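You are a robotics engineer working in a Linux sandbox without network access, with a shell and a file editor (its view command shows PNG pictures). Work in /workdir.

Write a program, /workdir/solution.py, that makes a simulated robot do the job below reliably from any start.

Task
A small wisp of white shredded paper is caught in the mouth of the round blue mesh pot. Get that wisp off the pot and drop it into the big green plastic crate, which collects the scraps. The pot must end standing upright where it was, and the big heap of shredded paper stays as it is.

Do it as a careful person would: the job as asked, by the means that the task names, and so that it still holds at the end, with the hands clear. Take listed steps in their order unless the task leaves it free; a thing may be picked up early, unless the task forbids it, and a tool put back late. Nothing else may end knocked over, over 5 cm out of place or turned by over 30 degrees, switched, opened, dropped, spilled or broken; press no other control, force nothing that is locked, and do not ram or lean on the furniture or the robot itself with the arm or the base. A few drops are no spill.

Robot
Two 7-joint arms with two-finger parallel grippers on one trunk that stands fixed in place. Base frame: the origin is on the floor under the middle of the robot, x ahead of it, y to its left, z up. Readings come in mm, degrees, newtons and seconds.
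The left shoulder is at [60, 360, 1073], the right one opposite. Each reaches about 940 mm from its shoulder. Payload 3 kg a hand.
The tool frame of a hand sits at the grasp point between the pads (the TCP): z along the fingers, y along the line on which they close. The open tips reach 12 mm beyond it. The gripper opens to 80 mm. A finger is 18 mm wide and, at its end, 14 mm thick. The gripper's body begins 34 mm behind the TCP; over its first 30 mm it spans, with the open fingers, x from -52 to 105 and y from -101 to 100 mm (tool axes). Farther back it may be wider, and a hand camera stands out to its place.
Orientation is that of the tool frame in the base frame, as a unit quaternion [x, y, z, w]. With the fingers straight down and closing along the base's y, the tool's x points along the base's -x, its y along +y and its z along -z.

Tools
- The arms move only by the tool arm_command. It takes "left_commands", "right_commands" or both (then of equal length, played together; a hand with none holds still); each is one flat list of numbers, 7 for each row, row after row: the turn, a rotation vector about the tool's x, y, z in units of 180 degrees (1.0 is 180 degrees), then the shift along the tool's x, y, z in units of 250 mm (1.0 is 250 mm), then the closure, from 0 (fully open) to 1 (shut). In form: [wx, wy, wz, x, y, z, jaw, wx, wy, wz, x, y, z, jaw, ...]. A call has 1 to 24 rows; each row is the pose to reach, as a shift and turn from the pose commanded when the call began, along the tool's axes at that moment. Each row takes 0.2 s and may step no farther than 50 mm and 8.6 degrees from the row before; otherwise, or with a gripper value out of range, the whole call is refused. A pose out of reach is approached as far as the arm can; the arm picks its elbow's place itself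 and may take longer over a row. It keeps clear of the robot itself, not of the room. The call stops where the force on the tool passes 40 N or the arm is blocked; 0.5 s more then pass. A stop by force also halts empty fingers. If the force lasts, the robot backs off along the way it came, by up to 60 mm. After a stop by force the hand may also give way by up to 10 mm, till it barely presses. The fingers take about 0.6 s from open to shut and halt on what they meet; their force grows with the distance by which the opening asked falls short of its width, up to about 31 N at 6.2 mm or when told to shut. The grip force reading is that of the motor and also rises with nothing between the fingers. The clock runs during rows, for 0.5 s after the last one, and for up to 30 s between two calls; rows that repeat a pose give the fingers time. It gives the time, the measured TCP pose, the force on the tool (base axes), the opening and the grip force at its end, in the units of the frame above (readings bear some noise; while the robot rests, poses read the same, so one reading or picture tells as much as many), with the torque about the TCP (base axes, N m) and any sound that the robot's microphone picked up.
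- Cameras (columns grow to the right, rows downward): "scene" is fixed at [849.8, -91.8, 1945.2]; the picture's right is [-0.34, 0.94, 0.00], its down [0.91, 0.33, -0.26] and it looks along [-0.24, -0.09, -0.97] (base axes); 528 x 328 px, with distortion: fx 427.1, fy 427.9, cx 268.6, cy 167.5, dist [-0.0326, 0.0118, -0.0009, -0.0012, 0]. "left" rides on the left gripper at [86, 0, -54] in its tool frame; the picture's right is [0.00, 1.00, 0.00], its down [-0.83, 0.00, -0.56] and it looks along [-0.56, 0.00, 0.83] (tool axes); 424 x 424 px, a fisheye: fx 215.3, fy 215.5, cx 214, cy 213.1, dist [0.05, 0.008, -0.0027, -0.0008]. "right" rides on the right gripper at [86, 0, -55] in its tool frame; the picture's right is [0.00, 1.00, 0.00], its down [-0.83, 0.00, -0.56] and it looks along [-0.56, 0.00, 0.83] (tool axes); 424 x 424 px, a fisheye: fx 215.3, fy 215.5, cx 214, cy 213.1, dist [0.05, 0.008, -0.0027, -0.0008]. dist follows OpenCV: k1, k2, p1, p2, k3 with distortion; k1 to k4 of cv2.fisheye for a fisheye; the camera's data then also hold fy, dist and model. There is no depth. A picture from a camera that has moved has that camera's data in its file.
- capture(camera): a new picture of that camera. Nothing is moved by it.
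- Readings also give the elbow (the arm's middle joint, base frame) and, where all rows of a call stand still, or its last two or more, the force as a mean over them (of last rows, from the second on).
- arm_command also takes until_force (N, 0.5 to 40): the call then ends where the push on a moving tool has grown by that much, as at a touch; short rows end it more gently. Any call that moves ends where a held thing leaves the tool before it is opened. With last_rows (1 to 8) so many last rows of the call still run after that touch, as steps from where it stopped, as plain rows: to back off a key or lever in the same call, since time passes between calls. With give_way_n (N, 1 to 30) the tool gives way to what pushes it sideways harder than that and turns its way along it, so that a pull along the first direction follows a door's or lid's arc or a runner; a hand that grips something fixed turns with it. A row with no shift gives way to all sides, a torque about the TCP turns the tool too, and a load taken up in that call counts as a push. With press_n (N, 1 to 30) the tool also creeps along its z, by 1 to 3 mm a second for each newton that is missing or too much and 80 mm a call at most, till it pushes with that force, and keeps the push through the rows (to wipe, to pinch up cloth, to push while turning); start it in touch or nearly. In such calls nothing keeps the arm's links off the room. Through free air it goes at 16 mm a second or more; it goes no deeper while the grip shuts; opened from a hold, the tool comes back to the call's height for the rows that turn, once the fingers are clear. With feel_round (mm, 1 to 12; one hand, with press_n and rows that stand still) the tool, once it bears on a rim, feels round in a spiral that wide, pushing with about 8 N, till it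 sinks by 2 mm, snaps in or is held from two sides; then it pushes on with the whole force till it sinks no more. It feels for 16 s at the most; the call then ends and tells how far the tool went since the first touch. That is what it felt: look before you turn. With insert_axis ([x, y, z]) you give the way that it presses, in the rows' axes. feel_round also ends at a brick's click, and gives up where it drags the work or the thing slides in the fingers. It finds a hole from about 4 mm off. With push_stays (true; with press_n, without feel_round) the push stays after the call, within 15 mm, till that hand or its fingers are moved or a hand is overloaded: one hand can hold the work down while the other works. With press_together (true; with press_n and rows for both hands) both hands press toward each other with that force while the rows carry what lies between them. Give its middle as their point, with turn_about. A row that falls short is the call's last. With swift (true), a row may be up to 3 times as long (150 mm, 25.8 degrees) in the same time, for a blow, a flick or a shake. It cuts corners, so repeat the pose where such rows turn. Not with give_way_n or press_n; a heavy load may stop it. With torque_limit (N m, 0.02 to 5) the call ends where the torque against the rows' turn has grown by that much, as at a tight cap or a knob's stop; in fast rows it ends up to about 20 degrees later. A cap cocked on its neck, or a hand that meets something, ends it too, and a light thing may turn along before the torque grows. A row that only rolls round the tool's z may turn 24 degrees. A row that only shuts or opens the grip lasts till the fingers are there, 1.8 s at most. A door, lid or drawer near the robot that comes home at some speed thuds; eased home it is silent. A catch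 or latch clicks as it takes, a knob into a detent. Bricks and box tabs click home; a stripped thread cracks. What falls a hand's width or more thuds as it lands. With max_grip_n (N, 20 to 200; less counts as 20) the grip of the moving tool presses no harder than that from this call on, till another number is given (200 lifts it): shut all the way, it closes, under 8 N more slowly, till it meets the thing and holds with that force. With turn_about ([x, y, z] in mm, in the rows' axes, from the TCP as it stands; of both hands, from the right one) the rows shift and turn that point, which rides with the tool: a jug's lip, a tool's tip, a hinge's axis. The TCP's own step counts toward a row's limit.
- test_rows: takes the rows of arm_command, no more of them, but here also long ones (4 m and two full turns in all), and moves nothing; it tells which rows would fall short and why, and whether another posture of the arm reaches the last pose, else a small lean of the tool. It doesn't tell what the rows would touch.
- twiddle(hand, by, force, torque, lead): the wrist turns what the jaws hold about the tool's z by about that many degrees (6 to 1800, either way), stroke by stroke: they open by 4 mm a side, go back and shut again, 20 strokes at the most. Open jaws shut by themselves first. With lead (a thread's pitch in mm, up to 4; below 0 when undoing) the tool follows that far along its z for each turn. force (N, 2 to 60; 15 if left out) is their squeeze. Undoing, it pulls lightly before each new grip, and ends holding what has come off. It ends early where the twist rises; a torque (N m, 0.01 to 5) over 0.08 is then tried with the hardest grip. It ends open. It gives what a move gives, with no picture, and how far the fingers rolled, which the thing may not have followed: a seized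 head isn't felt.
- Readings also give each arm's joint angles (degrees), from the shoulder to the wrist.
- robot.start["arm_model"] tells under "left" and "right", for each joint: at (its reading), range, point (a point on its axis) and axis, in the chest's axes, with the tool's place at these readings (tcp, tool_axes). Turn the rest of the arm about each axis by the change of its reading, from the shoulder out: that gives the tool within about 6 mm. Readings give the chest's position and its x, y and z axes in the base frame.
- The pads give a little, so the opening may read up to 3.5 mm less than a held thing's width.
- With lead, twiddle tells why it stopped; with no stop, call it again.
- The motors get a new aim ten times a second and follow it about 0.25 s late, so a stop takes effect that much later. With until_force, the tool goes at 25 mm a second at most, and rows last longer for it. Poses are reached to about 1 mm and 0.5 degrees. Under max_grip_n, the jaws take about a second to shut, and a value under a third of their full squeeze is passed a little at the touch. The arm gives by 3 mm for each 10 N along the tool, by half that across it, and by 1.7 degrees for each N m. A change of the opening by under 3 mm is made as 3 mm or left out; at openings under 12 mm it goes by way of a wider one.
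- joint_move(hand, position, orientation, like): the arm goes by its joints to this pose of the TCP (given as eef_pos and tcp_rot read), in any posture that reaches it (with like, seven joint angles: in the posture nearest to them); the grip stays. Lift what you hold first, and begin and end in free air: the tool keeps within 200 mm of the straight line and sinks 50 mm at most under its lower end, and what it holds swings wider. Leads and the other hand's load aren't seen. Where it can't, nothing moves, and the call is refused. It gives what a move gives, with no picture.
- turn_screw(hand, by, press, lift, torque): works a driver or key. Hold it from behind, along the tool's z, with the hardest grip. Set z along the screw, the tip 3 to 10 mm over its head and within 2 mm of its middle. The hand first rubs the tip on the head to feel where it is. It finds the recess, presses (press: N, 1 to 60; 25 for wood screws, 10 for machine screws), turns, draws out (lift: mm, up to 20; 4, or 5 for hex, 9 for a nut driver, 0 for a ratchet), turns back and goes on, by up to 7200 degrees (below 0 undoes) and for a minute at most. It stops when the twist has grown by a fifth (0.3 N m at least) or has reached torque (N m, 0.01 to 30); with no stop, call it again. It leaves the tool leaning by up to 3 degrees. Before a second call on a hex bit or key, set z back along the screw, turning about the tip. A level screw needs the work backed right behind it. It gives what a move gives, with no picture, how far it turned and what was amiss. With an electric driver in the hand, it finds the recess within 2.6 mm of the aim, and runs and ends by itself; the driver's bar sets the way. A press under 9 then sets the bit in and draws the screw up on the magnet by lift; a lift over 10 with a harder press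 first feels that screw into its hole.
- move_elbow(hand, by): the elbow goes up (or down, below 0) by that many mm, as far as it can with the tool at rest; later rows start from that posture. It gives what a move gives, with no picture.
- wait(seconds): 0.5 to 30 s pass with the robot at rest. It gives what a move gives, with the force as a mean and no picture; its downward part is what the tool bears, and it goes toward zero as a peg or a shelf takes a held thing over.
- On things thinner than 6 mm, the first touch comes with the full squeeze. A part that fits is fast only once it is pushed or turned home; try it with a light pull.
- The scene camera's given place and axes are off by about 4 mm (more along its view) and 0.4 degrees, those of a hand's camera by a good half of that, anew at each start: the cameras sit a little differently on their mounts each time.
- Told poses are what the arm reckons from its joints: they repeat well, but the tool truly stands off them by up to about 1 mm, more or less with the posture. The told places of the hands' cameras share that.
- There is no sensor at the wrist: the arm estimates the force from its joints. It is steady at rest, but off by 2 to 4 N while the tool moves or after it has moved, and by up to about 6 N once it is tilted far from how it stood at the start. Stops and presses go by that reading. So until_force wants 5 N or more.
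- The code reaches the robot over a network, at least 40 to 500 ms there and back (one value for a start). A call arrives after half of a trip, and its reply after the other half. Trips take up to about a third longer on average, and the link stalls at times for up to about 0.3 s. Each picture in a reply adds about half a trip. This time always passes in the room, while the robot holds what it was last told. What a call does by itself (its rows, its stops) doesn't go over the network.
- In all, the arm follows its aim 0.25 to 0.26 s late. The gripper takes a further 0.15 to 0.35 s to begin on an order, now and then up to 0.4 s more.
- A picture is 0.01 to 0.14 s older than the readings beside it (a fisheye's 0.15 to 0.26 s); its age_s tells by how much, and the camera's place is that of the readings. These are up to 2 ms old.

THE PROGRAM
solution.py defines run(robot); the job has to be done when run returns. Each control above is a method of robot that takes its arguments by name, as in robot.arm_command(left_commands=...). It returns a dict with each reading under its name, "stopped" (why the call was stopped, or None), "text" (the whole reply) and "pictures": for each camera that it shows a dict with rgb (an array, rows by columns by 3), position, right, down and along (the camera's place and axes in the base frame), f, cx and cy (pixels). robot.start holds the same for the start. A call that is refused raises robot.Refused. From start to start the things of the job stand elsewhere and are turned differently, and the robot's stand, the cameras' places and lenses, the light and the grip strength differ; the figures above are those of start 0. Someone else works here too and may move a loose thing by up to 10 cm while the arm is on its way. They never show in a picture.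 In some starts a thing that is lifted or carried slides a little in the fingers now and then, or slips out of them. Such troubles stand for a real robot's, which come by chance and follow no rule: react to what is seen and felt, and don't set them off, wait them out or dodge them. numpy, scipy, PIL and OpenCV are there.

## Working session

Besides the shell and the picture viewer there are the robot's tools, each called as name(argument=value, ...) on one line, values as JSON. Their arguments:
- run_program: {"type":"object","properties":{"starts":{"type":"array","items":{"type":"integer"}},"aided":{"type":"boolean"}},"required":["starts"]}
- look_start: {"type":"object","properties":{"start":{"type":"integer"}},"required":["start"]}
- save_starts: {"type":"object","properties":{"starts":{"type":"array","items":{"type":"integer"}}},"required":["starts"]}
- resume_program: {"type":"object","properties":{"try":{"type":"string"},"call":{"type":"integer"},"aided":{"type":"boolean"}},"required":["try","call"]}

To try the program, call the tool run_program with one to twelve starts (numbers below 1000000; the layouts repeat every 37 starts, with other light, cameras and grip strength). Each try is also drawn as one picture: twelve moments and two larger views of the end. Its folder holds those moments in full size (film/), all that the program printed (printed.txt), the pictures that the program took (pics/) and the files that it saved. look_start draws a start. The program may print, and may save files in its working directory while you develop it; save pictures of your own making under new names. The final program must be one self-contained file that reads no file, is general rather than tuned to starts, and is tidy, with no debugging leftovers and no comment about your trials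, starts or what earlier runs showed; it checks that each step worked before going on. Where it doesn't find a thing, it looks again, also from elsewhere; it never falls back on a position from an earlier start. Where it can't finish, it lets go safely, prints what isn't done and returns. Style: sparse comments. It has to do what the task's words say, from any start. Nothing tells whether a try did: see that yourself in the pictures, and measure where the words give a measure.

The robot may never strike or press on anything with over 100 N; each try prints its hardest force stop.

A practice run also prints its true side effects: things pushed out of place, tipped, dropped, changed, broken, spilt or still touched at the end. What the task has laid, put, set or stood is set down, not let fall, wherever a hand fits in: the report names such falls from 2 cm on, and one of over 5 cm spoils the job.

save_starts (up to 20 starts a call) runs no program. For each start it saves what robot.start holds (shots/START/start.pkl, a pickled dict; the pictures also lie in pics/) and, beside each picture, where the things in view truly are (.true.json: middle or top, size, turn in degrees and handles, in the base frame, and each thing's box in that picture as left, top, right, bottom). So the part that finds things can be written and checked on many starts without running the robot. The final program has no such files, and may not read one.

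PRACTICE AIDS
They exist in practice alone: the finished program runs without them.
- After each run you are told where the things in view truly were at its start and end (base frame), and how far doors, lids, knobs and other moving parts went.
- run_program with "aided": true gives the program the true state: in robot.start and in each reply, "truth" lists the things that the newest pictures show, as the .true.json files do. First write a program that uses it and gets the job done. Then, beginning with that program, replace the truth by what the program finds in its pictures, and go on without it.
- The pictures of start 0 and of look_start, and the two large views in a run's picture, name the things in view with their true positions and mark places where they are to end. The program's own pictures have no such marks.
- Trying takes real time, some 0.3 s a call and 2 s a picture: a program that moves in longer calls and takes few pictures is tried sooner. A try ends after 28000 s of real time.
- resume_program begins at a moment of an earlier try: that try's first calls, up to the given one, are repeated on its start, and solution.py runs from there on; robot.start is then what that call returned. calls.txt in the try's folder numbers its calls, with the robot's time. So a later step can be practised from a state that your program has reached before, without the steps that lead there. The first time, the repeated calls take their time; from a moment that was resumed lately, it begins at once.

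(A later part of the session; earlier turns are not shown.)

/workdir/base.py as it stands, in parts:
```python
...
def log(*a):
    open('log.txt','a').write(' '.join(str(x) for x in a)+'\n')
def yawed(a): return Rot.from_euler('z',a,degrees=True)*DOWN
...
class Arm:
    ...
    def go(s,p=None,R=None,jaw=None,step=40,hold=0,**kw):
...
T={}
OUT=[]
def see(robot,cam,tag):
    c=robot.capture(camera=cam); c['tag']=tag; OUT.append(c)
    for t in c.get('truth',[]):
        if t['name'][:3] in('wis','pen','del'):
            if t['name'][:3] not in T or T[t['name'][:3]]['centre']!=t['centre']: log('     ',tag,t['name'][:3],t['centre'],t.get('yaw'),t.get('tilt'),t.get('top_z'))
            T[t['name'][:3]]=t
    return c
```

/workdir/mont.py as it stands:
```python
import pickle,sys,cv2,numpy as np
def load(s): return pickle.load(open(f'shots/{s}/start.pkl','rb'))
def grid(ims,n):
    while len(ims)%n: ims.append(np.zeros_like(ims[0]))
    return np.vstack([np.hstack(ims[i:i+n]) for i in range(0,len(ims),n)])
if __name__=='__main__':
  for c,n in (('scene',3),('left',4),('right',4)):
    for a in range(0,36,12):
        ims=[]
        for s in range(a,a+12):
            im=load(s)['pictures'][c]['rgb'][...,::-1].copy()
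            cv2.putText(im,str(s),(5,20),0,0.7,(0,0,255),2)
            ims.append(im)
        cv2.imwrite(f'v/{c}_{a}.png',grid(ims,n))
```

View /workdir/v/a.png

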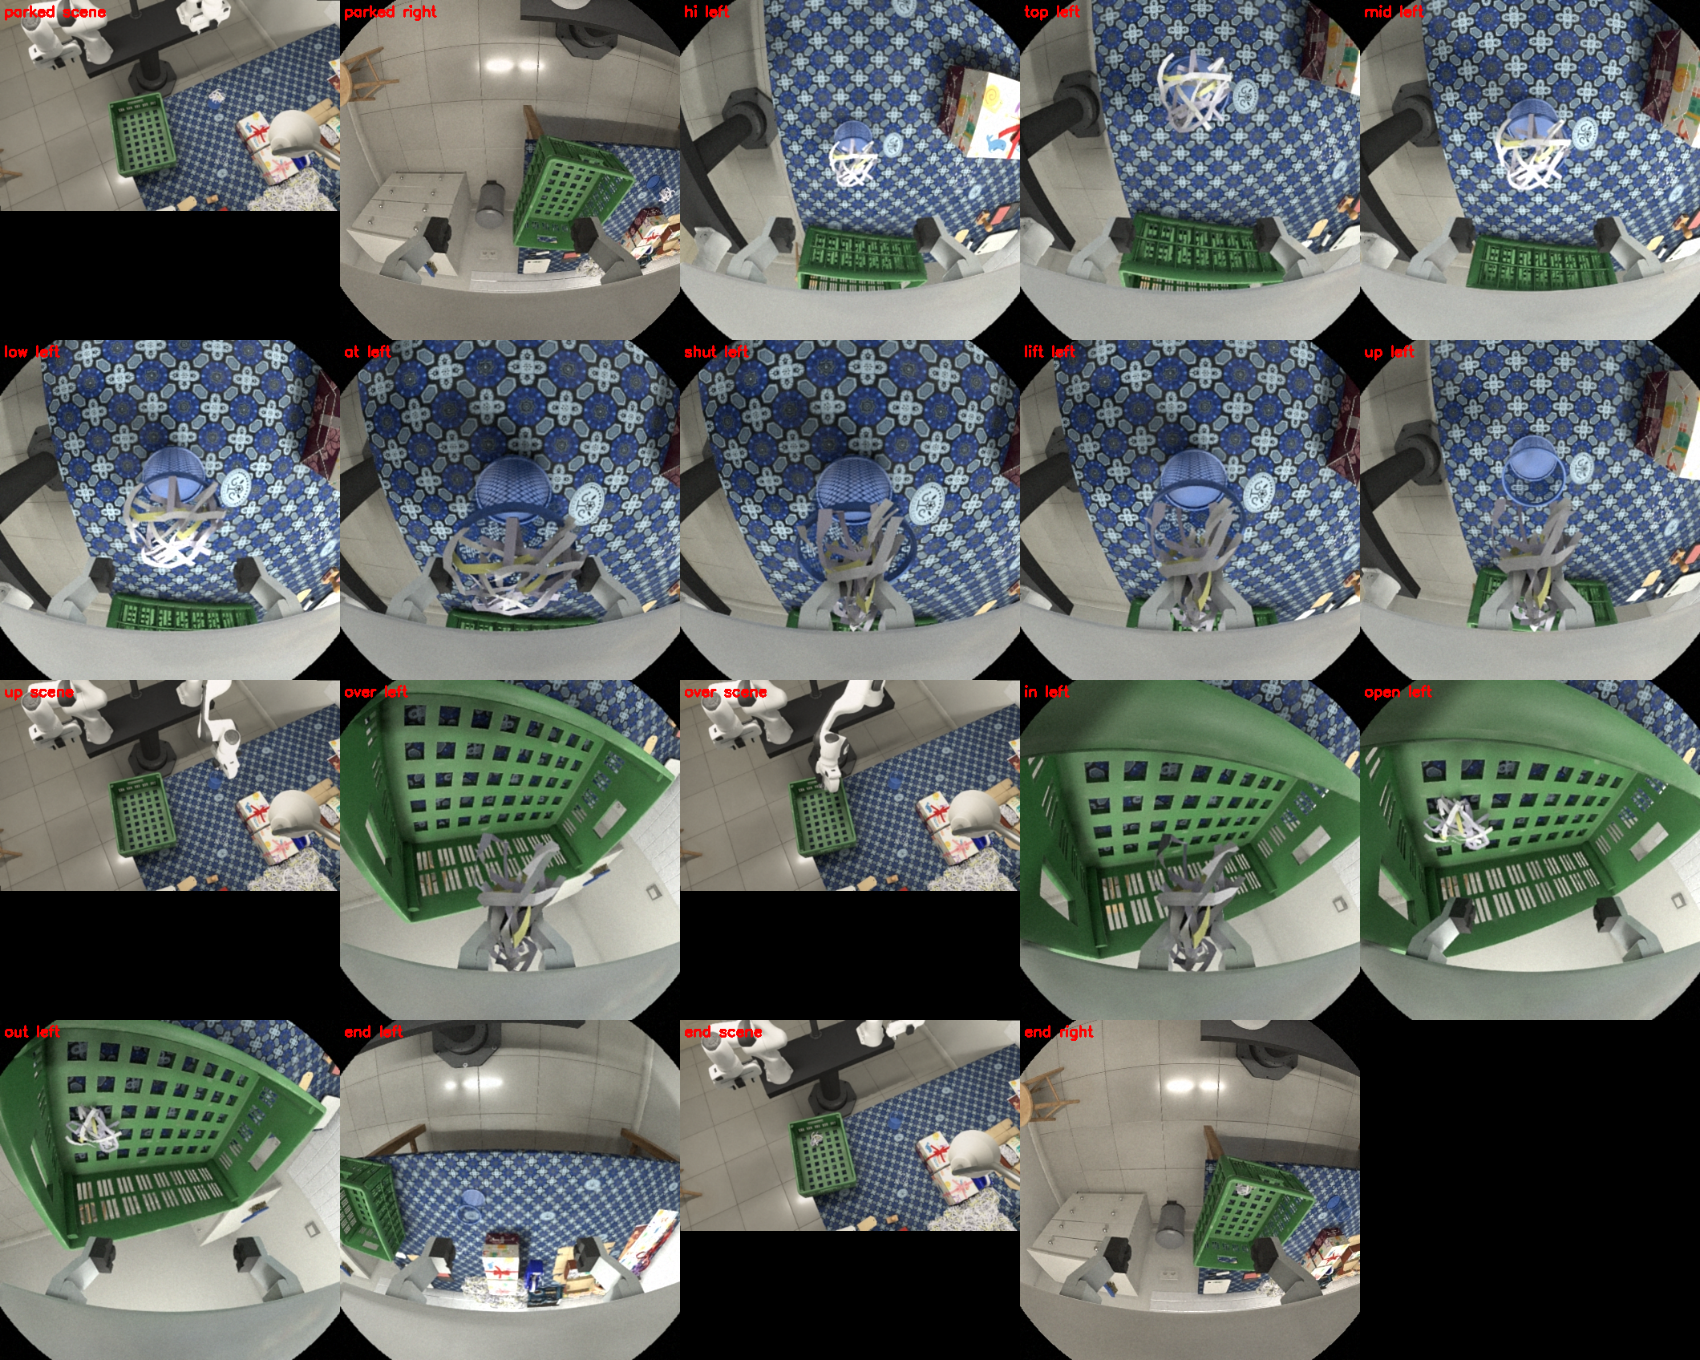

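```bash
cd /workdir; cat > data.py <<'E'
import pickle,glob,re,numpy as np,cv2
def runs(pat='runs/00[567]_*'):
    return sorted(glob.glob(pat),key=lambda d:int(d.split('start')[-1]))
def load(d):
    o=pickle.load(open(d+'/out.pkl','rb')); V={}; T={}
    for x in o:
        for t in x.get('truth',[]): T[t['name'][:3]]=t
        for c,p in x['pictures'].items():
            V[x['tag'],c]=dict(p,truth=dict(T))
    return V
def shot(s):
    import json
    d=pickle.load(open(f'shots/{s}/start.pkl','rb')); T={}
    for c in ['scene','left','right']:
        for t in json.load(open(f'shots/{s}/pics/000_{c}.true.json'))['things']: T[t['name'][:3]]=t
    return d,T
def project(c,P):
    d=np.asarray(P,float)-c['position']; x,y,z=d@c['right'],d@c['down'],d@c['along']; k=c['dist']
    if c['model']=='fisheye':
        r=np.hypot(x,y)+1e-9; t=np.arctan2(r,z); t2=t*t
        s=t*(1+t2*(k[0]+t2*(k[1]+t2*(k[2]+t2*k[3]))))/r; u,v=x*s,y*s
    else:
        x,y=x/z,y/z; r2=x*x+y*y; s=1+r2*(k[0]+r2*(k[1]+r2*k[4]))
        u=x*s+2*k[2]*x*y+k[3]*(r2+2*x*x); v=y*s+k[2]*(r2+2*y*y)+2*k[3]*x*y
    return np.stack([c['f']*u+c['cx'],c['fy']*v+c['cy']],-1)
def crop(c,P,half=110,n=120):
    d=np.array(P)-c['position']; d/=np.linalg.norm(d); a=np.cross(c['down'],d); a/=np.linalg.norm(a); b=np.cross(d,a)
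    g=np.linspace(-half,half,n); uv=project(c,np.array(P)+g[None,:,None]*a+g[:,None,None]*b).astype(np.float32)
    return cv2.remap(c['rgb'],uv[...,0],uv[...,1],cv2.INTER_LINEAR)
E
python3 - <<'E'
from data import *
from mont import grid
ims=[]
for d in runs():
    V=load(d)
    for k in [('start','scene'),('start','left'),('start','right'),('top','left'),('low','left')]:
        c=V[k]; ims.append(crop(c,c['truth']['wis']['centre'],90,110)[...,::-1])
cv2.imwrite('v/a.png',grid(ims,15))
E
```

```text
(no output)
```

View /workdir/v/a.png

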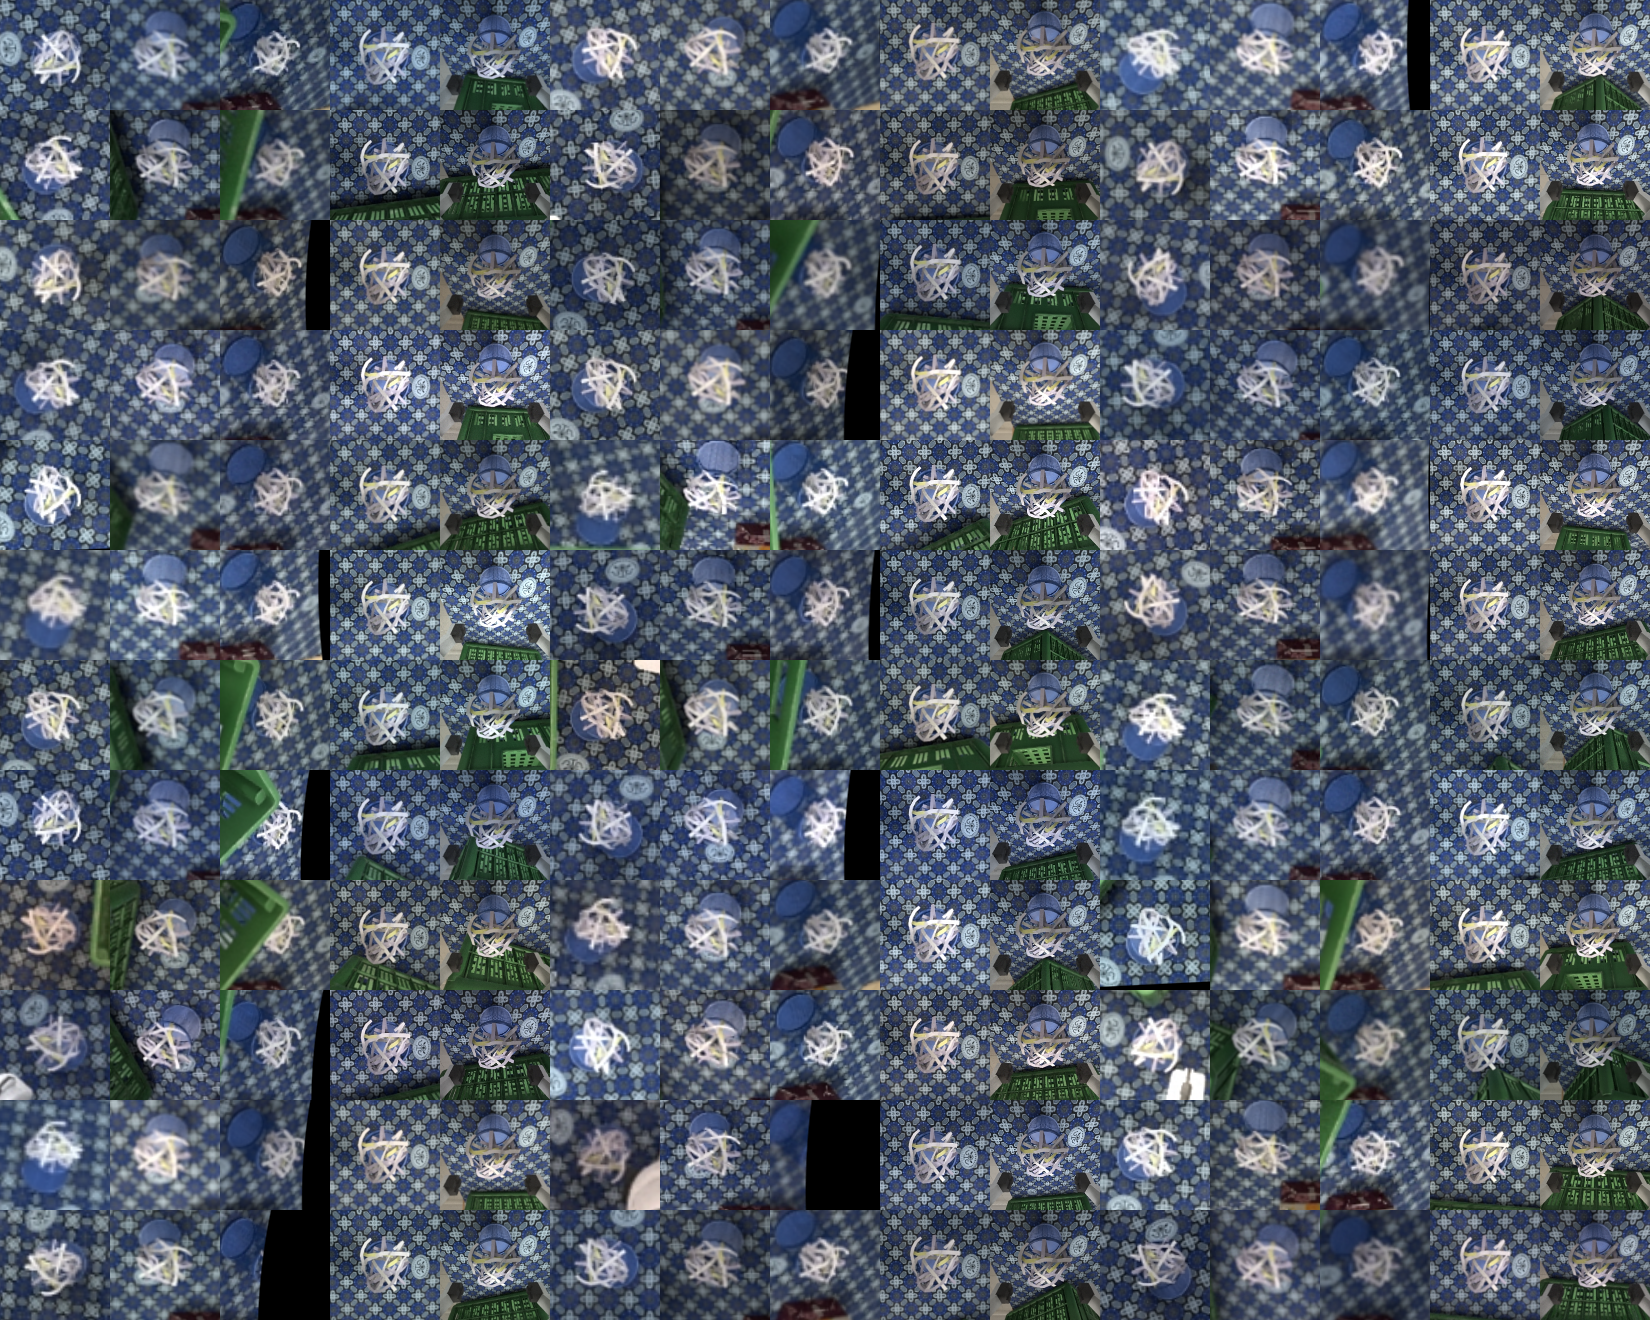

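```bash
cd /workdir; cat > t1.py <<'E'
from data import *
from mont import grid
def cloth_ref(c):
    im=cv2.GaussianBlur(c['rgb'].astype(np.float32),(0,0),4)+2
    b=np.log(im[...,2]/im[...,0]); g=np.log(im[...,2]/im[...,1])
    ok=im.max(2)>25
    blue=np.minimum(b,2*g)
    m=ok&(blue>np.percentile(blue[ok],92)-0.2)
    return np.median(im[m],0),m
rows=[]
for d in runs():
    V=load(d)
    for k in [('start','scene'),('start','left'),('start','right'),('top','left'),('low','left'),('up','left'),('over','left'),('out','left')]:
        c=V[k]; ref,m=cloth_ref(V['start',k[1]])
        im=(c['rgb'].astype(np.float32)+2)/ref
        uv=project(c,c['truth']['wis']['centre']); r=int(25*c['f']/np.linalg.norm(c['position']-c['truth']['wis']['centre']))
        u,v=uv.astype(int)
        p=im[max(v-r,0):v+r+1,max(u-r,0):u+r+1].reshape(-1,3)
        if len(p)==0: continue
        p=p[p[:,0]>=np.percentile(p[:,0],60)]
        w=np.median(p,0)
        if k[0] in('start','top','low'):
            _,m=cloth_ref(c); q=im[cv2.erode(m.astype(np.uint8),np.ones((7,7)))>0]; q=q[q[:,0]>np.percentile(q[:,0],90)]; f=np.median(q,0)
        else: f=np.ones(3)
        rows.append((k,[*ref,w[0],np.log(w[0]/w[1]),np.log(w[0]/w[2]),f[0],np.log(f[0]/f[1]),np.log(f[0]/f[2]),m.mean()]))
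np.set_printoptions(precision=2,suppress=True,linewidth=200)
for k in dict(rows):
    a=np.array([r for kk,r in rows if kk==k]); print(k); print(a.min(0)); print(np.median(a,0)); print(a.max(0))
E
python3 t1.py
```

```text
('start', 'scene')
[51.78 61.51 76.92  2.61  0.1   0.26  1.73  0.02  0.15  0.15]
[ 72.36  83.13 101.76   3.04   0.15   0.35   1.87   0.05   0.19   0.23]
[ 90.99 105.67 129.11   3.29   0.17   0.4    2.03   0.06   0.22   0.31]
('start', 'left')
[51.22 57.04 66.94  2.57  0.14  0.32  1.53  0.03  0.15  0.19]
[ 71.74  82.63 101.     2.86   0.15   0.37   1.74   0.04   0.17   0.25]
[ 93.61 107.95 130.3    3.24   0.17   0.4    1.87   0.06   0.21   0.34]
('start', 'right')
[51.44 58.87 73.07  1.41 -0.03 -0.1   1.66 -0.   -0.02  0.11]
[70.57 78.44 93.47  2.86  0.14  0.29  1.8   0.04  0.15  0.12]
[120.   109.83 124.54   3.26   0.16   0.36   2.63   0.14   0.31   0.42]
('top', 'left')
[51.22 57.04 66.94  2.38  0.14  0.34  1.09 -0.02 -0.06  0.17]
[ 71.74  82.63 101.     2.88   0.16   0.37   1.37   0.     0.06   0.23]
[ 93.61 107.95 130.3    3.53   0.17   0.41   1.68   0.01   0.1    0.27]
('low', 'left')
[51.22 57.04 66.94  1.9   0.14  0.34  1.05 -0.03 -0.18  0.18]
[ 71.74  82.63 101.     2.38   0.16   0.38   1.22  -0.02  -0.15   0.21]
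[ 93.61 107.95 130.3    3.1    0.18   0.43   1.48  -0.01  -0.11   0.22]
('up', 'left')
[51.22 57.04 66.94  1.46  0.12  0.33  1.    0.    0.    0.19]
[ 71.74  82.63 101.     1.75   0.14   0.37   1.     0.     0.     0.25]
[ 93.61 107.95 130.3    2.3    0.16   0.42   1.     0.     0.     0.34]
('over', 'left')
[51.22 57.04 66.94  1.52  0.11  0.34  1.    0.    0.    0.19]
[ 71.74  82.63 101.     1.91   0.13   0.38   1.     0.     0.     0.25]
[ 93.61 107.95 130.3    2.36   0.15   0.42   1.     0.     0.     0.34]
('out', 'left')
[51.22 57.04 66.94  1.86  0.14  0.33  1.    0.    0.    0.19]
[ 71.74  82.63 101.     2.5    0.15   0.37   1.     0.     0.     0.25]
[ 93.61 107.95 130.3    3.2    0.17   0.39   1.     0.     0.     0.34]
```

```bash
cd /workdir; cat > t2.py <<'E'
from data import *
from mont import grid
def cloth_ref(c):
    im=cv2.GaussianBlur(c['rgb'].astype(np.float32),(0,0),4)+2
    blue=np.minimum(np.log(im[...,2]/im[...,0]),2*np.log(im[...,2]/im[...,1]))
    ok=im.max(2)>25
    m=ok&(abs(blue-np.percentile(blue[ok],96)+0.05)<0.12)
    return np.median(im[m],0)
def masks(c,ref):
    im=(cv2.GaussianBlur(c['rgb'].astype(np.float32),(0,0),0.8)+2)/ref
    L=np.log(im); warm=L[...,0]-L[...,2]-0.37; gr=L[...,1]-L[...,0]+0.14
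    green=(gr>0.15)&(gr+warm>0.2)&(im[...,1]>0.3)
    paper=(warm>-0.085)&(gr<0.07)&(im[...,0]>1.2)
    pot=(warm<-0.45)&(im[...,2]>1.05)
    return paper,green,pot
if __name__=='__main__':
  ims=[]
  for d in [runs()[i] for i in (24,3,28)]:
    V=load(d)
    for k in [('start','scene'),('start','left'),('start','right'),('top','left'),('low','left'),('up','left'),('out','left'),('end','scene')]:
        c=V[k]; ref=cloth_ref(V['start',k[1]]); p,g,b=masks(c,ref)
        im=c['rgb'][...,::-1]//2; im[p]=(255,255,255); im[g]=(0,160,0); im[b]=(255,80,0)
        im=cv2.resize(im,(424,424 if k[1]!='scene' else 263)); im=np.vstack([im,np.zeros((424-len(im),424,3),np.uint8)])
        ims.append(cv2.resize(im,(300,300),interpolation=cv2.INTER_AREA))
  cv2.imwrite('v/a.png',grid(ims,6))
E
python3 t2.py
```

```text
(no output)
```

View /workdir/v/a.png

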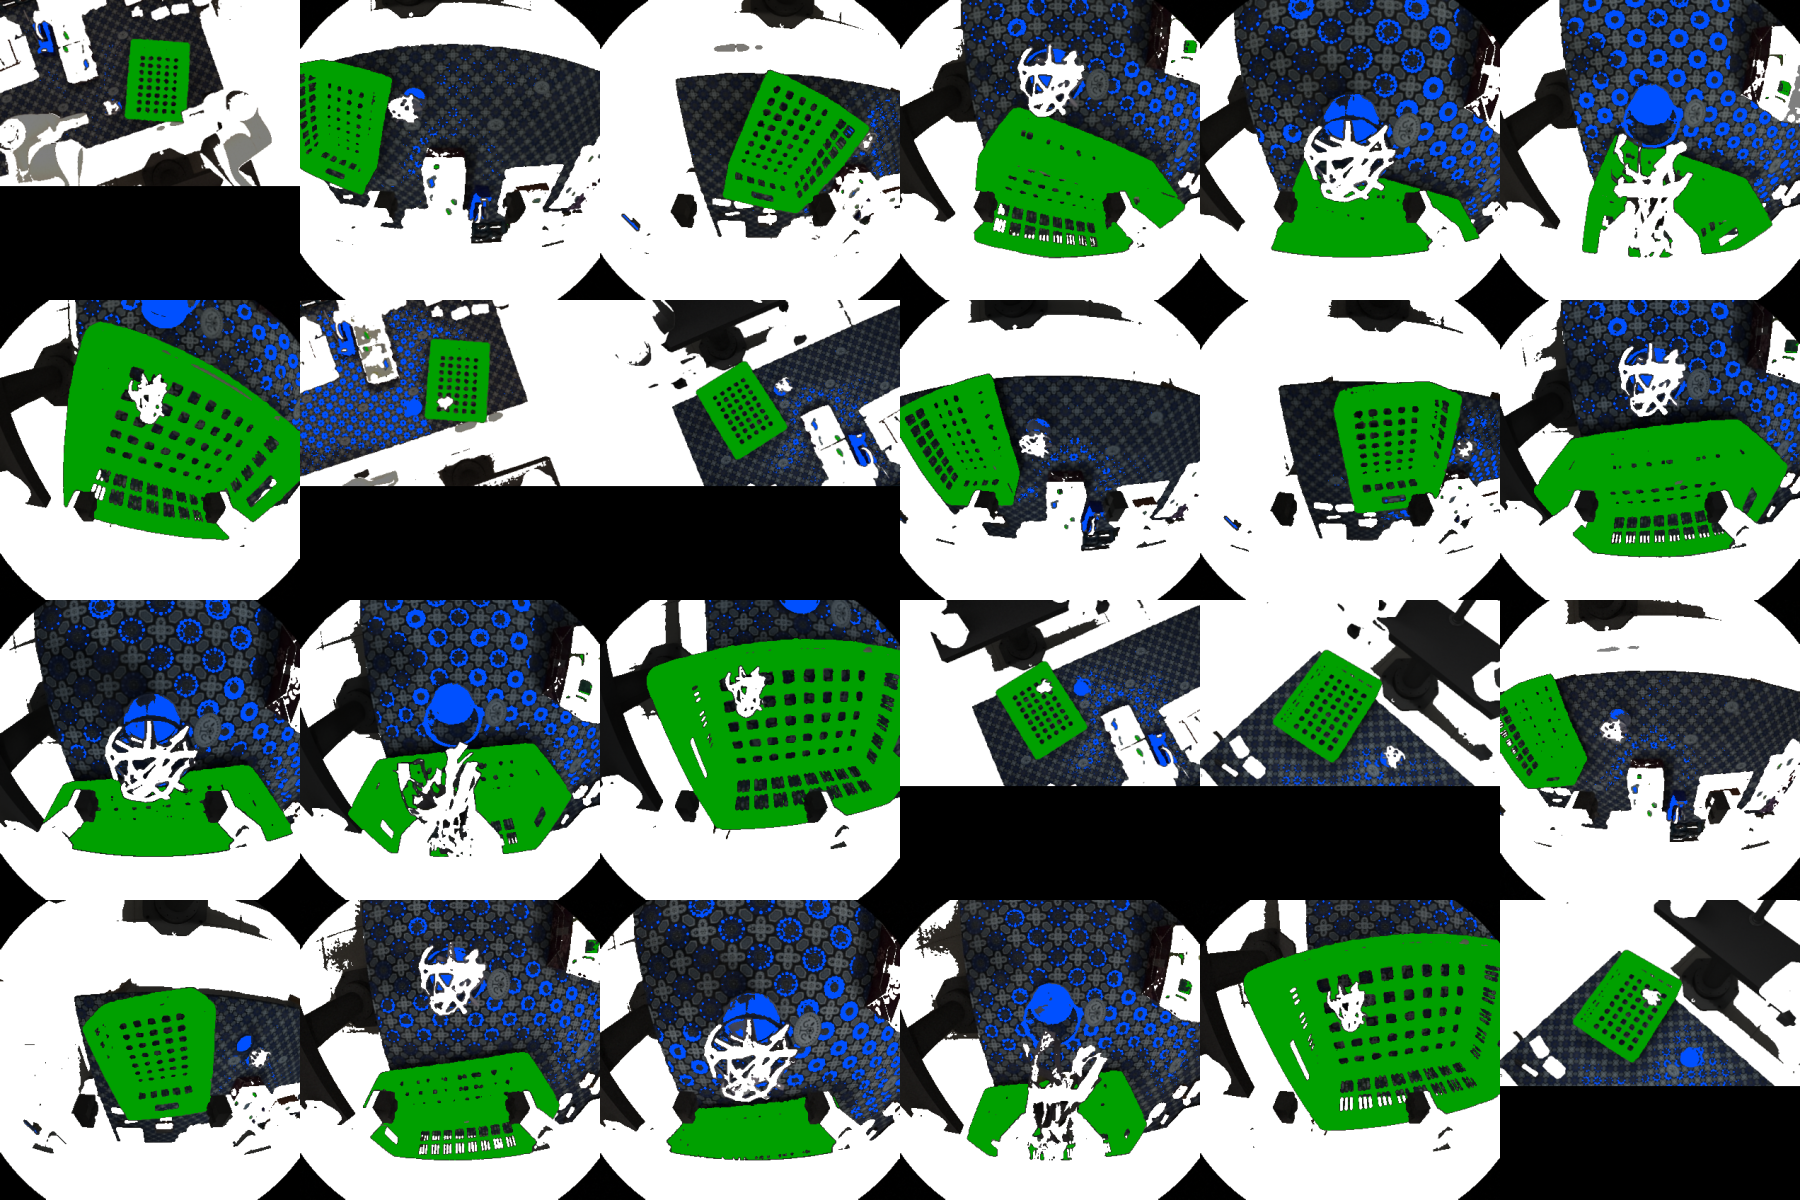

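```bash
cd /workdir; python3 - <<'E'
from data import *
E={1:(-90,0,0,880,1000),2:(-90,0,0,884,950),3:(-90,0,0,870,900),5:(-90,0,0,867,880),6:(-90,7,0,874,1000),7:(-90,-7,0,874,950),9:(-90,0,10,874,900),10:(-90,0,-10,874,880),11:(0,0,0,874,1000),12:(-45,0,0,874,950),15:(-135,0,0,874,900),16:(45,0,0,874,880)}
M={tuple(shot(s)[1]['del']['centre'][:2]):v for s,v in E.items()}
open('solution.py','w').write(open('base.py').read()+f'M={M}\n'+'''
def run(robot):
  try:
    for t in robot.start['truth']: T[t['name'][:3]]=t
    yaw,dx,dy,z,zr=M[tuple(T['del']['centre'][:2])]
    log('EXP',yaw,dx,dy,z,zr,T['wis']['centre'])
    OUT.append(dict(robot.start,tag='start'))
    a=Arm(robot,'left')
    w=np.array(T['wis']['centre'])
    a.go(w+[dx,dy,140],yawed(yaw),jaw=1,hold=5); see(robot,'left','empty')
    a.go(w+[dx,dy,55],jaw=0,step=15); see(robot,'left','low')
    a.go([w[0]+dx,w[1]+dy,z],step=10); see(robot,'left','at')
    for j in (0.3,0.6,1): a.go(jaw=j)
    see(robot,'left','shut')
    a.go(a.p+[0,0,30],step=10); see(robot,'left','lift')
    a.go([w[0],w[1]-8,1000],step=25); see(robot,'left','up')
    a.go([w[0],w[1]-8,zr],step=25)
    a.go(jaw=0,hold=5); see(robot,'left','open')
    a.go(w+[0,-60,140],yawed(-90)); see(robot,'left','top')
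    a.go(w+[0,30,110],yawed(-90)); see(robot,'left','mid'); see(robot,'scene','mid')
  finally:
    pickle.dump(OUT,open('out.pkl','wb'))
''')
E
```

```text
(no output)
```

run_program(starts=[38,39,40,42,43,44,46,47,48,49,52,53], aided=true)

```text
start 38: the program ran to its end; ended at 26 s after 22 calls; force stops 0; side effects: none; picture: runs/008_start38/film.png
truly, at the start (base frame, mm): wisp of shredded paper middle [680.0, 110.0, 865.0], turned -90.0 degrees; delivery crate middle [686.0, -270.0, 845.0], turned 81.0 degrees; pen pot middle [680.0, 110.0, 809.0], turned -90.0 degrees
truly, at the end (base frame, mm): wisp of shredded paper middle [683.0, 110.0, 807.0]; delivery crate middle [686.0, -270.0, 845.0], turned 81.0 degrees; pen pot middle [680.0, 110.0, 809.0], turned -90.0 degrees; gift with a red bow middle [960.0, 207.0, 859.0], turned -89.0 degrees; maroon gift middle [961.0, 209.0, 792.0], turned -91.0 degrees

start 39: the program ran to its end; ended at 20 s after 22 calls; force stops 0; side effects: none; picture: runs/008_start39/film.png
truly, at the start (base frame, mm): wisp of shredded paper middle [630.0, 160.0, 865.0], turned -90.0 degrees; delivery crate middle [697.0, -276.0, 845.0], turned -152.0 degrees; pen pot middle [630.0, 160.0, 809.0], turned -90.0 degrees
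truly, at the end (base frame, mm): wisp of shredded paper middle [637.0, 173.0, 868.0]; delivery crate middle [697.0, -276.0, 845.0], turned -152.0 degrees; pen pot middle [630.0, 160.0, 809.0], turned -90.0 degrees; gift with a red bow middle [910.0, 257.0, 859.0], turned -89.0 degrees; maroon gift middle [911.0, 259.0, 792.0], turned -90.0 degrees

start 40: the program ran to its end; ended at 37 s after 22 calls; force stops 0; side effects: none; picture: runs/008_start40/film.png
truly, at the start (base frame, mm): wisp of shredded paper middle [730.0, 110.0, 865.0], turned -90.0 degrees; delivery crate middle [759.0, -305.0, 845.0], turned -50.0 degrees
truly, at the end (base frame, mm): wisp of shredded paper middle [728.0, 116.0, 872.0]; delivery crate middle [759.0, -305.0, 845.0], turned -50.0 degrees; pen pot middle [752.0, 107.0, 809.0], turned -78.0 degrees; gift with a red bow middle [1010.0, 207.0, 859.0], turned -89.0 degrees; maroon gift middle [1011.0, 209.0, 792.0], turned -90.0 degrees

start 42: the program ran to its end; ended at 20 s after 22 calls; force stops 0; side effects: none; picture: runs/008_start42/film.png
truly, at the start (base frame, mm): wisp of shredded paper middle [680.0, 160.0, 865.0], turned -90.0 degrees; delivery crate middle [719.0, -192.0, 845.0], turned 94.0 degrees; pen pot middle [680.0, 160.0, 809.0], turned -90.0 degrees
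truly, at the end (base frame, mm): wisp of shredded paper middle [681.0, 151.0, 865.0], turned -90.0 degrees; delivery crate middle [719.0, -192.0, 845.0], turned 94.0 degrees; pen pot middle [681.0, 151.0, 809.0], turned -90.0 degrees; gift with a red bow middle [960.0, 257.0, 859.0], turned -89.0 degrees; maroon gift middle [961.0, 259.0, 792.0], turned -91.0 degrees

start 43: the program ran to its end; ended at 28 s after 22 calls; force stops 0; side effects: none; picture: runs/008_start43/film.png
truly, at the start (base frame, mm): wisp of shredded paper middle [680.0, 160.0, 865.0], turned -90.0 degrees; delivery crate middle [705.0, -207.0, 845.0], turned 175.0 degrees; pen pot middle [680.0, 160.0, 809.0], turned -90.0 degrees
truly, at the end (base frame, mm): wisp of shredded paper middle [686.0, 157.0, 873.0]; delivery crate middle [705.0, -207.0, 845.0], turned 175.0 degrees; pen pot middle [682.0, 160.0, 809.0], turned -90.0 degrees; gift with a red bow middle [960.0, 257.0, 859.0], turned -89.0 degrees; maroon gift middle [961.0, 259.0, 792.0], turned -91.0 degrees

start 44: the program ran to its end; ended at 30 s after 22 calls; force stops 0; side effects: none; picture: runs/008_start44/film.png
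truly, at the start (base frame, mm): wisp of shredded paper middle [630.0, 210.0, 865.0], turned -90.0 degrees; delivery crate middle [662.0, -260.0, 845.0], turned -13.0 degrees; pen pot middle [630.0, 210.0, 809.0], turned -90.0 degrees
truly, at the end (base frame, mm): wisp of shredded paper middle [631.0, 209.0, 873.0]; delivery crate middle [662.0, -260.0, 845.0], turned -13.0 degrees; pen pot middle [630.0, 210.0, 809.0], turned -90.0 degrees; gift with a red bow middle [910.0, 307.0, 859.0], turned -89.0 degrees; maroon gift middle [911.0, 309.0, 792.0], turned -91.0 degrees

start 46: the program ran to its end; ended at 26 s after 22 calls; force stops 0; side effects: none; picture: runs/008_start46/film.png
truly, at the start (base frame, mm): wisp of shredded paper middle [680.0, 160.0, 865.0], turned -90.0 degrees; delivery crate middle [734.0, -227.0, 845.0], turned -42.0 degrees; pen pot middle [680.0, 160.0, 809.0], turned -90.0 degrees
truly, at the end (base frame, mm): wisp of shredded paper middle [679.0, 151.0, 864.0]; delivery crate middle [734.0, -227.0, 845.0], turned -42.0 degrees; pen pot middle [679.0, 163.0, 809.0], turned -95.0 degrees; gift with a red bow middle [960.0, 257.0, 859.0], turned -89.0 degrees; maroon gift middle [961.0, 259.0, 792.0], turned -91.0 degrees

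start 47: the program ran to its end; ended at 27 s after 22 calls; force stops 0; side effects: none; picture: runs/008_start47/film.png
truly, at the start (base frame, mm): wisp of shredded paper middle [630.0, 160.0, 865.0], turned -90.0 degrees; delivery crate middle [655.0, -233.0, 845.0], turned 86.0 degrees; pen pot middle [630.0, 160.0, 809.0], turned -90.0 degrees
truly, at the end (base frame, mm): wisp of shredded paper middle [634.0, 160.0, 872.0]; delivery crate middle [655.0, -233.0, 845.0], turned 86.0 degrees; pen pot middle [632.0, 160.0, 809.0], turned -90.0 degrees; gift with a red bow middle [910.0, 257.0, 859.0], turned -89.0 degrees; maroon gift middle [911.0, 259.0, 792.0], turned -90.0 degrees

start 48: the program ran to its end; ended at 27 s after 22 calls; force stops 0; side effects: none; picture: runs/008_start48/film.png
truly, at the start (base frame, mm): wisp of shredded paper middle [630.0, 160.0, 865.0], turned -90.0 degrees; delivery crate middle [684.0, -322.0, 845.0], turned -177.0 degrees; pen pot middle [630.0, 160.0, 809.0], turned -90.0 degrees
truly, at the end (base frame, mm): wisp of shredded paper middle [629.0, 18.0, 776.0]; delivery crate middle [684.0, -322.0, 845.0], turned -177.0 degrees; pen pot middle [626.0, 157.0, 809.0], turned -91.0 degrees; gift with a red bow middle [910.0, 257.0, 859.0], turned -89.0 degrees; maroon gift middle [911.0, 259.0, 792.0], turned -90.0 degrees

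start 49: the program ran to its end; ended at 30 s after 22 calls; force stops 0; side effects: none; picture: runs/008_start49/film.png
truly, at the start (base frame, mm): wisp of shredded paper middle [680.0, 160.0, 865.0], turned -90.0 degrees; delivery crate middle [751.0, -242.0, 845.0], turned 134.0 degrees
truly, at the end (base frame, mm): wisp of shredded paper middle [681.0, 160.0, 871.0]; delivery crate middle [751.0, -242.0, 845.0], turned 134.0 degrees; pen pot middle [680.0, 160.0, 809.0], turned -90.0 degrees; gift with a red bow middle [960.0, 257.0, 859.0], turned -89.0 degrees; maroon gift middle [961.0, 259.0, 792.0], turned -90.0 degrees

start 52: the program ran to its end; ended at 26 s after 22 calls; force stops 0; side effects: none; picture: runs/008_start52/film.png
truly, at the start (base frame, mm): wisp of shredded paper middle [680.0, 160.0, 865.0], turned -90.0 degrees; delivery crate middle [649.0, -306.0, 845.0], turned 79.0 degrees; pen pot middle [680.0, 160.0, 809.0], turned -90.0 degrees
truly, at the end (base frame, mm): wisp of shredded paper middle [666.0, 156.0, 868.0]; delivery crate middle [649.0, -306.0, 845.0], turned 79.0 degrees; pen pot middle [680.0, 160.0, 809.0], turned -90.0 degrees; gift with a red bow middle [960.0, 257.0, 859.0], turned -89.0 degrees; maroon gift middle [961.0, 259.0, 792.0], turned -90.0 degrees

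start 53: the program ran to its end; ended at 31 s after 22 calls; force stops 0; side effects: none; picture: runs/008_start53/film.png
truly, at the start (base frame, mm): wisp of shredded paper middle [730.0, 160.0, 865.0], turned -90.0 degrees; delivery crate middle [745.0, -325.0, 845.0], turned 167.0 degrees
truly, at the end (base frame, mm): wisp of shredded paper middle [723.0, 145.0, 869.0]; delivery crate middle [745.0, -325.0, 845.0], turned 167.0 degrees; pen pot middle [730.0, 160.0, 809.0], turned -90.0 degrees; gift with a red bow middle [1010.0, 257.0, 859.0], turned -89.0 degrees; maroon gift middle [1011.0, 259.0, 792.0], turned -90.0 degrees
```

```bash
cd /workdir; for d in runs/008_*; do echo -n "$d: "; grep EXP $d/log.txt; grep -E "^  .* (wis|pen) " $d/log.txt | awk '{$1=$1};1' | sed 's/None//g; s/\.0//g; s/, /,/g' | tr '\n' ';'; echo;  grep -o " w [-0-9.]* " $d/log.txt | tr -d 'w\n'; echo; grep -E "^[0-9]" $d/log.txt | grep -v "None \[\]" | cut -c1-200; done
```

```text
runs/008_start38: EXP -90 0 0 880 1000 [680.0, 110.0, 865.0]
shut wis [679,116,868]   885;lift wis [679,116,897]   915;up wis [679,108,987]   1005;open wis [683,110,807]   853;
  0.0   79.7   79.7   55.7   32.2   4.3   4.3   4.3   4.3   79.4   79.4   79.4 
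runs/008_start39: EXP -90 0 0 884 950 [630.0, 160.0, 865.0]
shut wis [637,172,866]   879;lift wis [637,173,868]   881;
  0.0   79.8   79.8   55.8   30.9   0.0   0.0   0.0   0.0   79.8   79.8   79.8 
runs/008_start40: EXP -90 0 0 870 900 [730.0, 110.0, 865.0]
empty pen [730,110,809] -90 0 ;shut wis [732,116,887]   908;shut pen [766,111,810] -79 1 ;lift wis [731,115,917]   938;lift pen [752,107,809] -78 0 ;up wis [731,107,1018]   1039;open wis [728,116,872]   886;
  0.0   79.6   79.6   55.8   32.0   4.0   1.4   1.1   1.1   79.9   79.9   79.9 
runs/008_start42: EXP -90 0 0 867 880 [680.0, 160.0, 865.0]
lift wis [680,160,895] -90 0 ;lift pen [680,160,839] -90 0 ;up wis [680,152,999] -90 0 ;up pen [680,152,943] -90 0 ;open wis [681,151,865] -90 1 ;open pen [681,151,809] -90 0 ;
  0.0   80.0   80.0   79.0   79.0   79.0   79.0   79.0   79.0   80.0   80.0   80.0 
runs/008_start43: EXP -90 7 0 874 1000 [680.0, 160.0, 865.0]
at wis [681,160,865] -90 2 ;shut wis [687,165,880]   903;shut pen [682,160,809] -90 0 ;lift wis [688,165,910]   933;up wis [681,157,1006]   1029;open wis [686,157,873]   891;
  0.0   79.6   79.6   55.9   32.5   3.0   3.0   3.0   3.0   80.0   80.0   80.0 
runs/008_start44: EXP -90 -7 0 874 950 [630.0, 210.0, 865.0]
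at wis [621,220,871]   885;shut wis [621,223,880]   907;lift wis [621,223,910]   937;up wis [627,215,1006]   1033;open wis [631,209,873]   892;
  0.0   80.1   80.1   56.0   30.8   2.0   2.0   2.0   2.0   80.1   80.1   80.1 
runs/008_start46: EXP -90 0 10 874 900 [680.0, 160.0, 865.0]
shut wis [680,161,891]   909;shut pen [679,163,809] -95 0 ;lift wis [680,161,921]   939;up wis [680,143,1017]   1035;open wis [679,151,864]   885;
  0.0   79.9   79.9   56.0   31.2   2.0   2.0   2.0   2.0   79.9   79.9   79.9 
runs/008_start47: EXP -90 0 -10 874 880 [630.0, 160.0, 865.0]
shut wis [632,162,875]   899;shut pen [632,160,809] -90 0 ;lift wis [632,162,905]   929;up wis [632,164,1001]   1025;open wis [634,159,872]   894;top wis [634,160,872]   894;
  0.0   79.9   79.9   56.1   30.9   2.7   2.7   2.7   2.7   79.6   79.6   79.6 
runs/008_start48: EXP 0 0 0 874 1000 [630.0, 160.0, 865.0]
shut wis [614,153,881]   907;shut pen [629,159,809] -90 0 ;lift wis [615,154,905]   938;lift pen [634,162,814] -90 9 ;up wis [611,144,1011]   1035;up pen [626,157,809] -91 0 ;open wis [629,18,776]   797;
  0.0   80.0   80.0   56.1   31.5   1.7   1.7   1.5   1.5   79.6   79.6   79.6 
runs/008_start49: EXP -45 0 0 874 950 [680.0, 160.0, 865.0]
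empty pen [680,160,809] -90 0 ;at wis [679,160,870]   885;shut wis [678,159,873]   896;lift wis [678,159,902]   926;up wis [678,151,999]   1022;open wis [681,160,871]   888;
  0.0   80.1   80.1   55.6   31.7   5.2   5.2   5.2   5.2   80.1   80.1   80.1 
runs/008_start52: EXP -135 0 0 874 900 [680.0, 160.0, 865.0]
at wis [679,159,869]   884;shut wis [676,156,867]   889;lift wis [675,158,897]   919;up wis [675,149,992]   1015;open wis [666,156,868]   886;
  0.0   79.7   79.7   56.0   31.4   1.9   1.9   1.9   1.9   80.0   80.0   80.0 
runs/008_start53: EXP 45 0 0 874 880 [730.0, 160.0, 865.0]
empty pen [730,160,809] -90 0 ;at wis [728,157,869]   883;shut wis [725,154,870]   892;lift wis [725,155,900]   922;up wis [725,147,995]   1018;open wis [723,145,869]   887;
  0.0   80.0   80.0   56.4   32.4   2.0   2.0   2.0   1.6   80.0   80.0   80.0 
```

```bash
cd /workdir; cat > t3.py <<'E'
from data import *
from t2 import cloth_ref,masks
from scipy import ndimage as ndi
from scipy.optimize import minimize_scalar
def rays(c,uv):
    K=np.array([[c['f'],0,c['cx']],[0,c['fy'],c['cy']],[0,0,1.]]); uv=np.asarray(uv,float).reshape(-1,2)
    if c['model']=='fisheye':
        x=(uv-[c['cx'],c['cy']])/[c['f'],c['fy']]; r=np.hypot(*x.T)+1e-9; t=r.copy(); k=c['dist']
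        for _ in range(8): t=r/(1+t*t*(k[0]+t*t*(k[1]+t*t*(k[2]+t*t*k[3]))))
        d=np.c_[x*(np.sin(t)/r)[:,None],np.cos(t)]
    else:
        x=cv2.undistortPoints(uv[:,None],K,np.array(c['dist']))[:,0]; d=np.c_[x,np.ones(len(x))]; d/=np.linalg.norm(d,axis=1)[:,None]
    return d@np.array([c['right'],c['down'],c['along']])
def samp(im,uv): 
    uv=uv.astype(np.float32); return cv2.remap(im,uv[...,0],uv[...,1],cv2.INTER_LINEAR)
def sweep(a,b,ma,mb,ctr,half,step,zs,blur=1.0):
    g=np.arange(-half,half+1,step); X,Y=np.meshgrid(ctr[0]+g,ctr[1]+g); sc=[]
    A=cv2.GaussianBlur(a['g'],(0,0),blur);B=cv2.GaussianBlur(b['g'],(0,0),blur)
    for z in zs:
        P=np.dstack([X,Y,np.full_like(X,z)]); ua,ub=project(a,P),project(b,P)
        m=(samp(ma,ua)>0.99)&(samp(mb,ub)>0.99)
        sc.append(np.corrcoef(samp(A,ua)[m],samp(B,ub)[m])[0,1])
    i=np.clip(np.argmax(sc),1,len(zs)-2); p=np.polyfit(zs[i-1:i+2],sc[i-1:i+2],2)
    return -p[1]/2/p[0],max(sc)
if __name__=='__main__':
  R=[]
  for d in runs():
    V=load(d); ref=cloth_ref(V['start','left']); w=np.array(V['top','left']['truth']['wis']['centre'])
    S={}
    for k in ('hi','top','mid','low'):
        c=S[k]=V[k,'left']; p,g,_=masks(c,ref); c['g']=c['rgb'][...,0].astype(np.float32)
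        lab,n=ndi.label(p,np.ones((3,3))); uv=project(c,w).astype(int); l=lab[uv[1]-15:uv[1]+15,uv[0]-15:uv[0]+15]; l=np.bincount(l[l>0]).argmax()
        m=lab==l; c['m']=m
        r=rays(c,np.argwhere(m)[:,::-1]); r=r.mean(0); c['r']=r/np.linalg.norm(r)
        c['cl']=(~ndi.binary_dilation(p|g,iterations=4)&(c['rgb'].max(2)>12)).astype(np.float32); c['cl'][265:]=0
    def tri(ks):
        A=np.zeros((3,3));b=np.zeros(3)
        for k in ks:
            M=np.eye(3)-np.outer(S[k]['r'],S[k]['r']); A+=M; b+=M@S[k]['position']
        return np.linalg.solve(A,b)-w
    row=[*tri(['top','low']),*tri(['top','hi'])]
    for a,b in (('top','low'),('top','hi'),('top','mid')):
        z,s=sweep(S[a],S[b],S[a]['cl'],S[b]['cl'],w,150,3.,np.arange(740,781,2.)); row+=[z-760,s]
    R.append(row)
  np.set_printoptions(precision=2,suppress=True,linewidth=200); R=np.array(R)
  print(R.mean(0));print(R.std(0));print(R.min(0));print(R.max(0)); print(np.corrcoef(R[:,[2,5,6,8,10]].T))
E
python3 t3.py
```

```text
[-1.75  0.16  3.31 -1.86  0.91  9.11  0.12  0.92 -1.43  0.94 -2.39  0.93]
[1.67 2.74 4.63 1.96 2.79 5.83 3.64 0.02 3.52 0.04 5.4  0.03]
[ -7.    -6.22  -7.21  -9.72  -7.45 -14.62  -7.73   0.84  -9.83   0.8  -14.07   0.82]
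[ 0.96  5.97 12.94  0.86  6.54 18.85  6.35  0.95  5.69  0.97 10.13  0.97]
[[1.   0.83 0.64 0.65 0.38]
 [0.83 1.   0.41 0.55 0.26]
 [0.64 0.41 1.   0.89 0.82]
 [0.65 0.55 0.89 1.   0.76]
 [0.38 0.26 0.82 0.76 1.  ]]
```

```bash
cd /workdir; cat > t4.py <<'E'
from t3 import *
np.set_printoptions(precision=1,suppress=True,linewidth=220)
W=[];C=[];S=[]
yaws=np.arange(-180,0,10)
for d in runs():
    V=load(d); ref=cloth_ref(V['start','left']); w=np.array(V['top','left']['truth']['wis']['centre'])
    c=V['top','left']; p,g,_=masks(c,ref)
    lab,n=ndi.label(p,np.ones((3,3))); uv=project(c,w).astype(int); l=lab[uv[1]-15:uv[1]+15,uv[0]-15:uv[0]+15]; l=np.bincount(l[l>0]).argmax()
    px=np.argwhere(lab==l)[:,::-1]; r=rays(c,px); P=c['position']+r*((866-c['position'][2])/r[:,2])[:,None]-w
    ww=[];cc=[];ss=[]
    for y in np.radians(yaws):
        a=P[:,:2]@[-np.sin(y),np.cos(y)]; b=P[:,:2]@[np.cos(y),np.sin(y)]
        lo,hi=np.percentile(a,[.5,99.5]); ww.append(hi-lo); cc.append((lo+hi)/2)
        m=abs(b-np.mean(np.percentile(b,[.5,99.5])))<14; ss.append(np.ptp(np.percentile(a[m],[.5,99.5])))
    W.append(ww);C.append(cc);S.append(ss)
print(yaws*1.);print(np.mean(W,0));print(np.std(W,0));print(np.mean(S,0));print(np.mean(C,0));print(np.std(C,0))
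import matplotlib; matplotlib.use('Agg')
E
python3 t4.py 2>&1 | tail -8; python3 - <<'E'
from t3 import *
from mont import grid
ims=[]
def ortho(c,ctr,z,half=70,n=280):
    g=np.linspace(-half,half,n); X,Y=np.meshgrid(ctr[0]+g,ctr[1]-g); return samp(c['rgb'],project(c,np.dstack([X,Y,np.full_like(X,z)])))[...,::-1].copy()
V=load('runs/005_start1'); w=V['top','left']['truth']['pen']['centre']
for k,z in ((('top','left'),866),(('mid','left'),760),(('up','left'),760),(('up','left'),858),(('lift','left'),760),(('end','left'),760),(('end','scene'),760),(('start','left'),760),(('start','right'),760),(('start','scene'),760)):
    im=ortho(V[k],w,z); cv2.circle(im,(140,140),80,(0,0,255),1); ims.append(im)
cv2.imwrite('v/a.png',grid(ims,5))
E
```

```text
[83.3 83.  92.1 93.5 90.9 83.9 80.2 75.3 74.6 75.1 79.5 80.8 80.6 87.2 91.5 93.  85.5 84.5]
[ 2.4  0.3 -0.9 -2.  -3.1 -4.2 -5.4 -6.1 -3.9 -1.2  0.8  1.5  0.8 -0.  -0.8 -1.6 -2.5 -3. ]
[3.  2.7 2.5 2.3 2.1 2.1 2.1 1.9 1.8 1.8 1.9 2.  2.1 2.3 2.5 2.7 2.9 3. ]
Traceback (most recent call last):
  File "/workdir/t4.py", line 17, in <module>
    import matplotlib; matplotlib.use('Agg')
    ^^^^^^^^^^^^^^^^^
ModuleNotFoundError: No module named 'matplotlib'
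```

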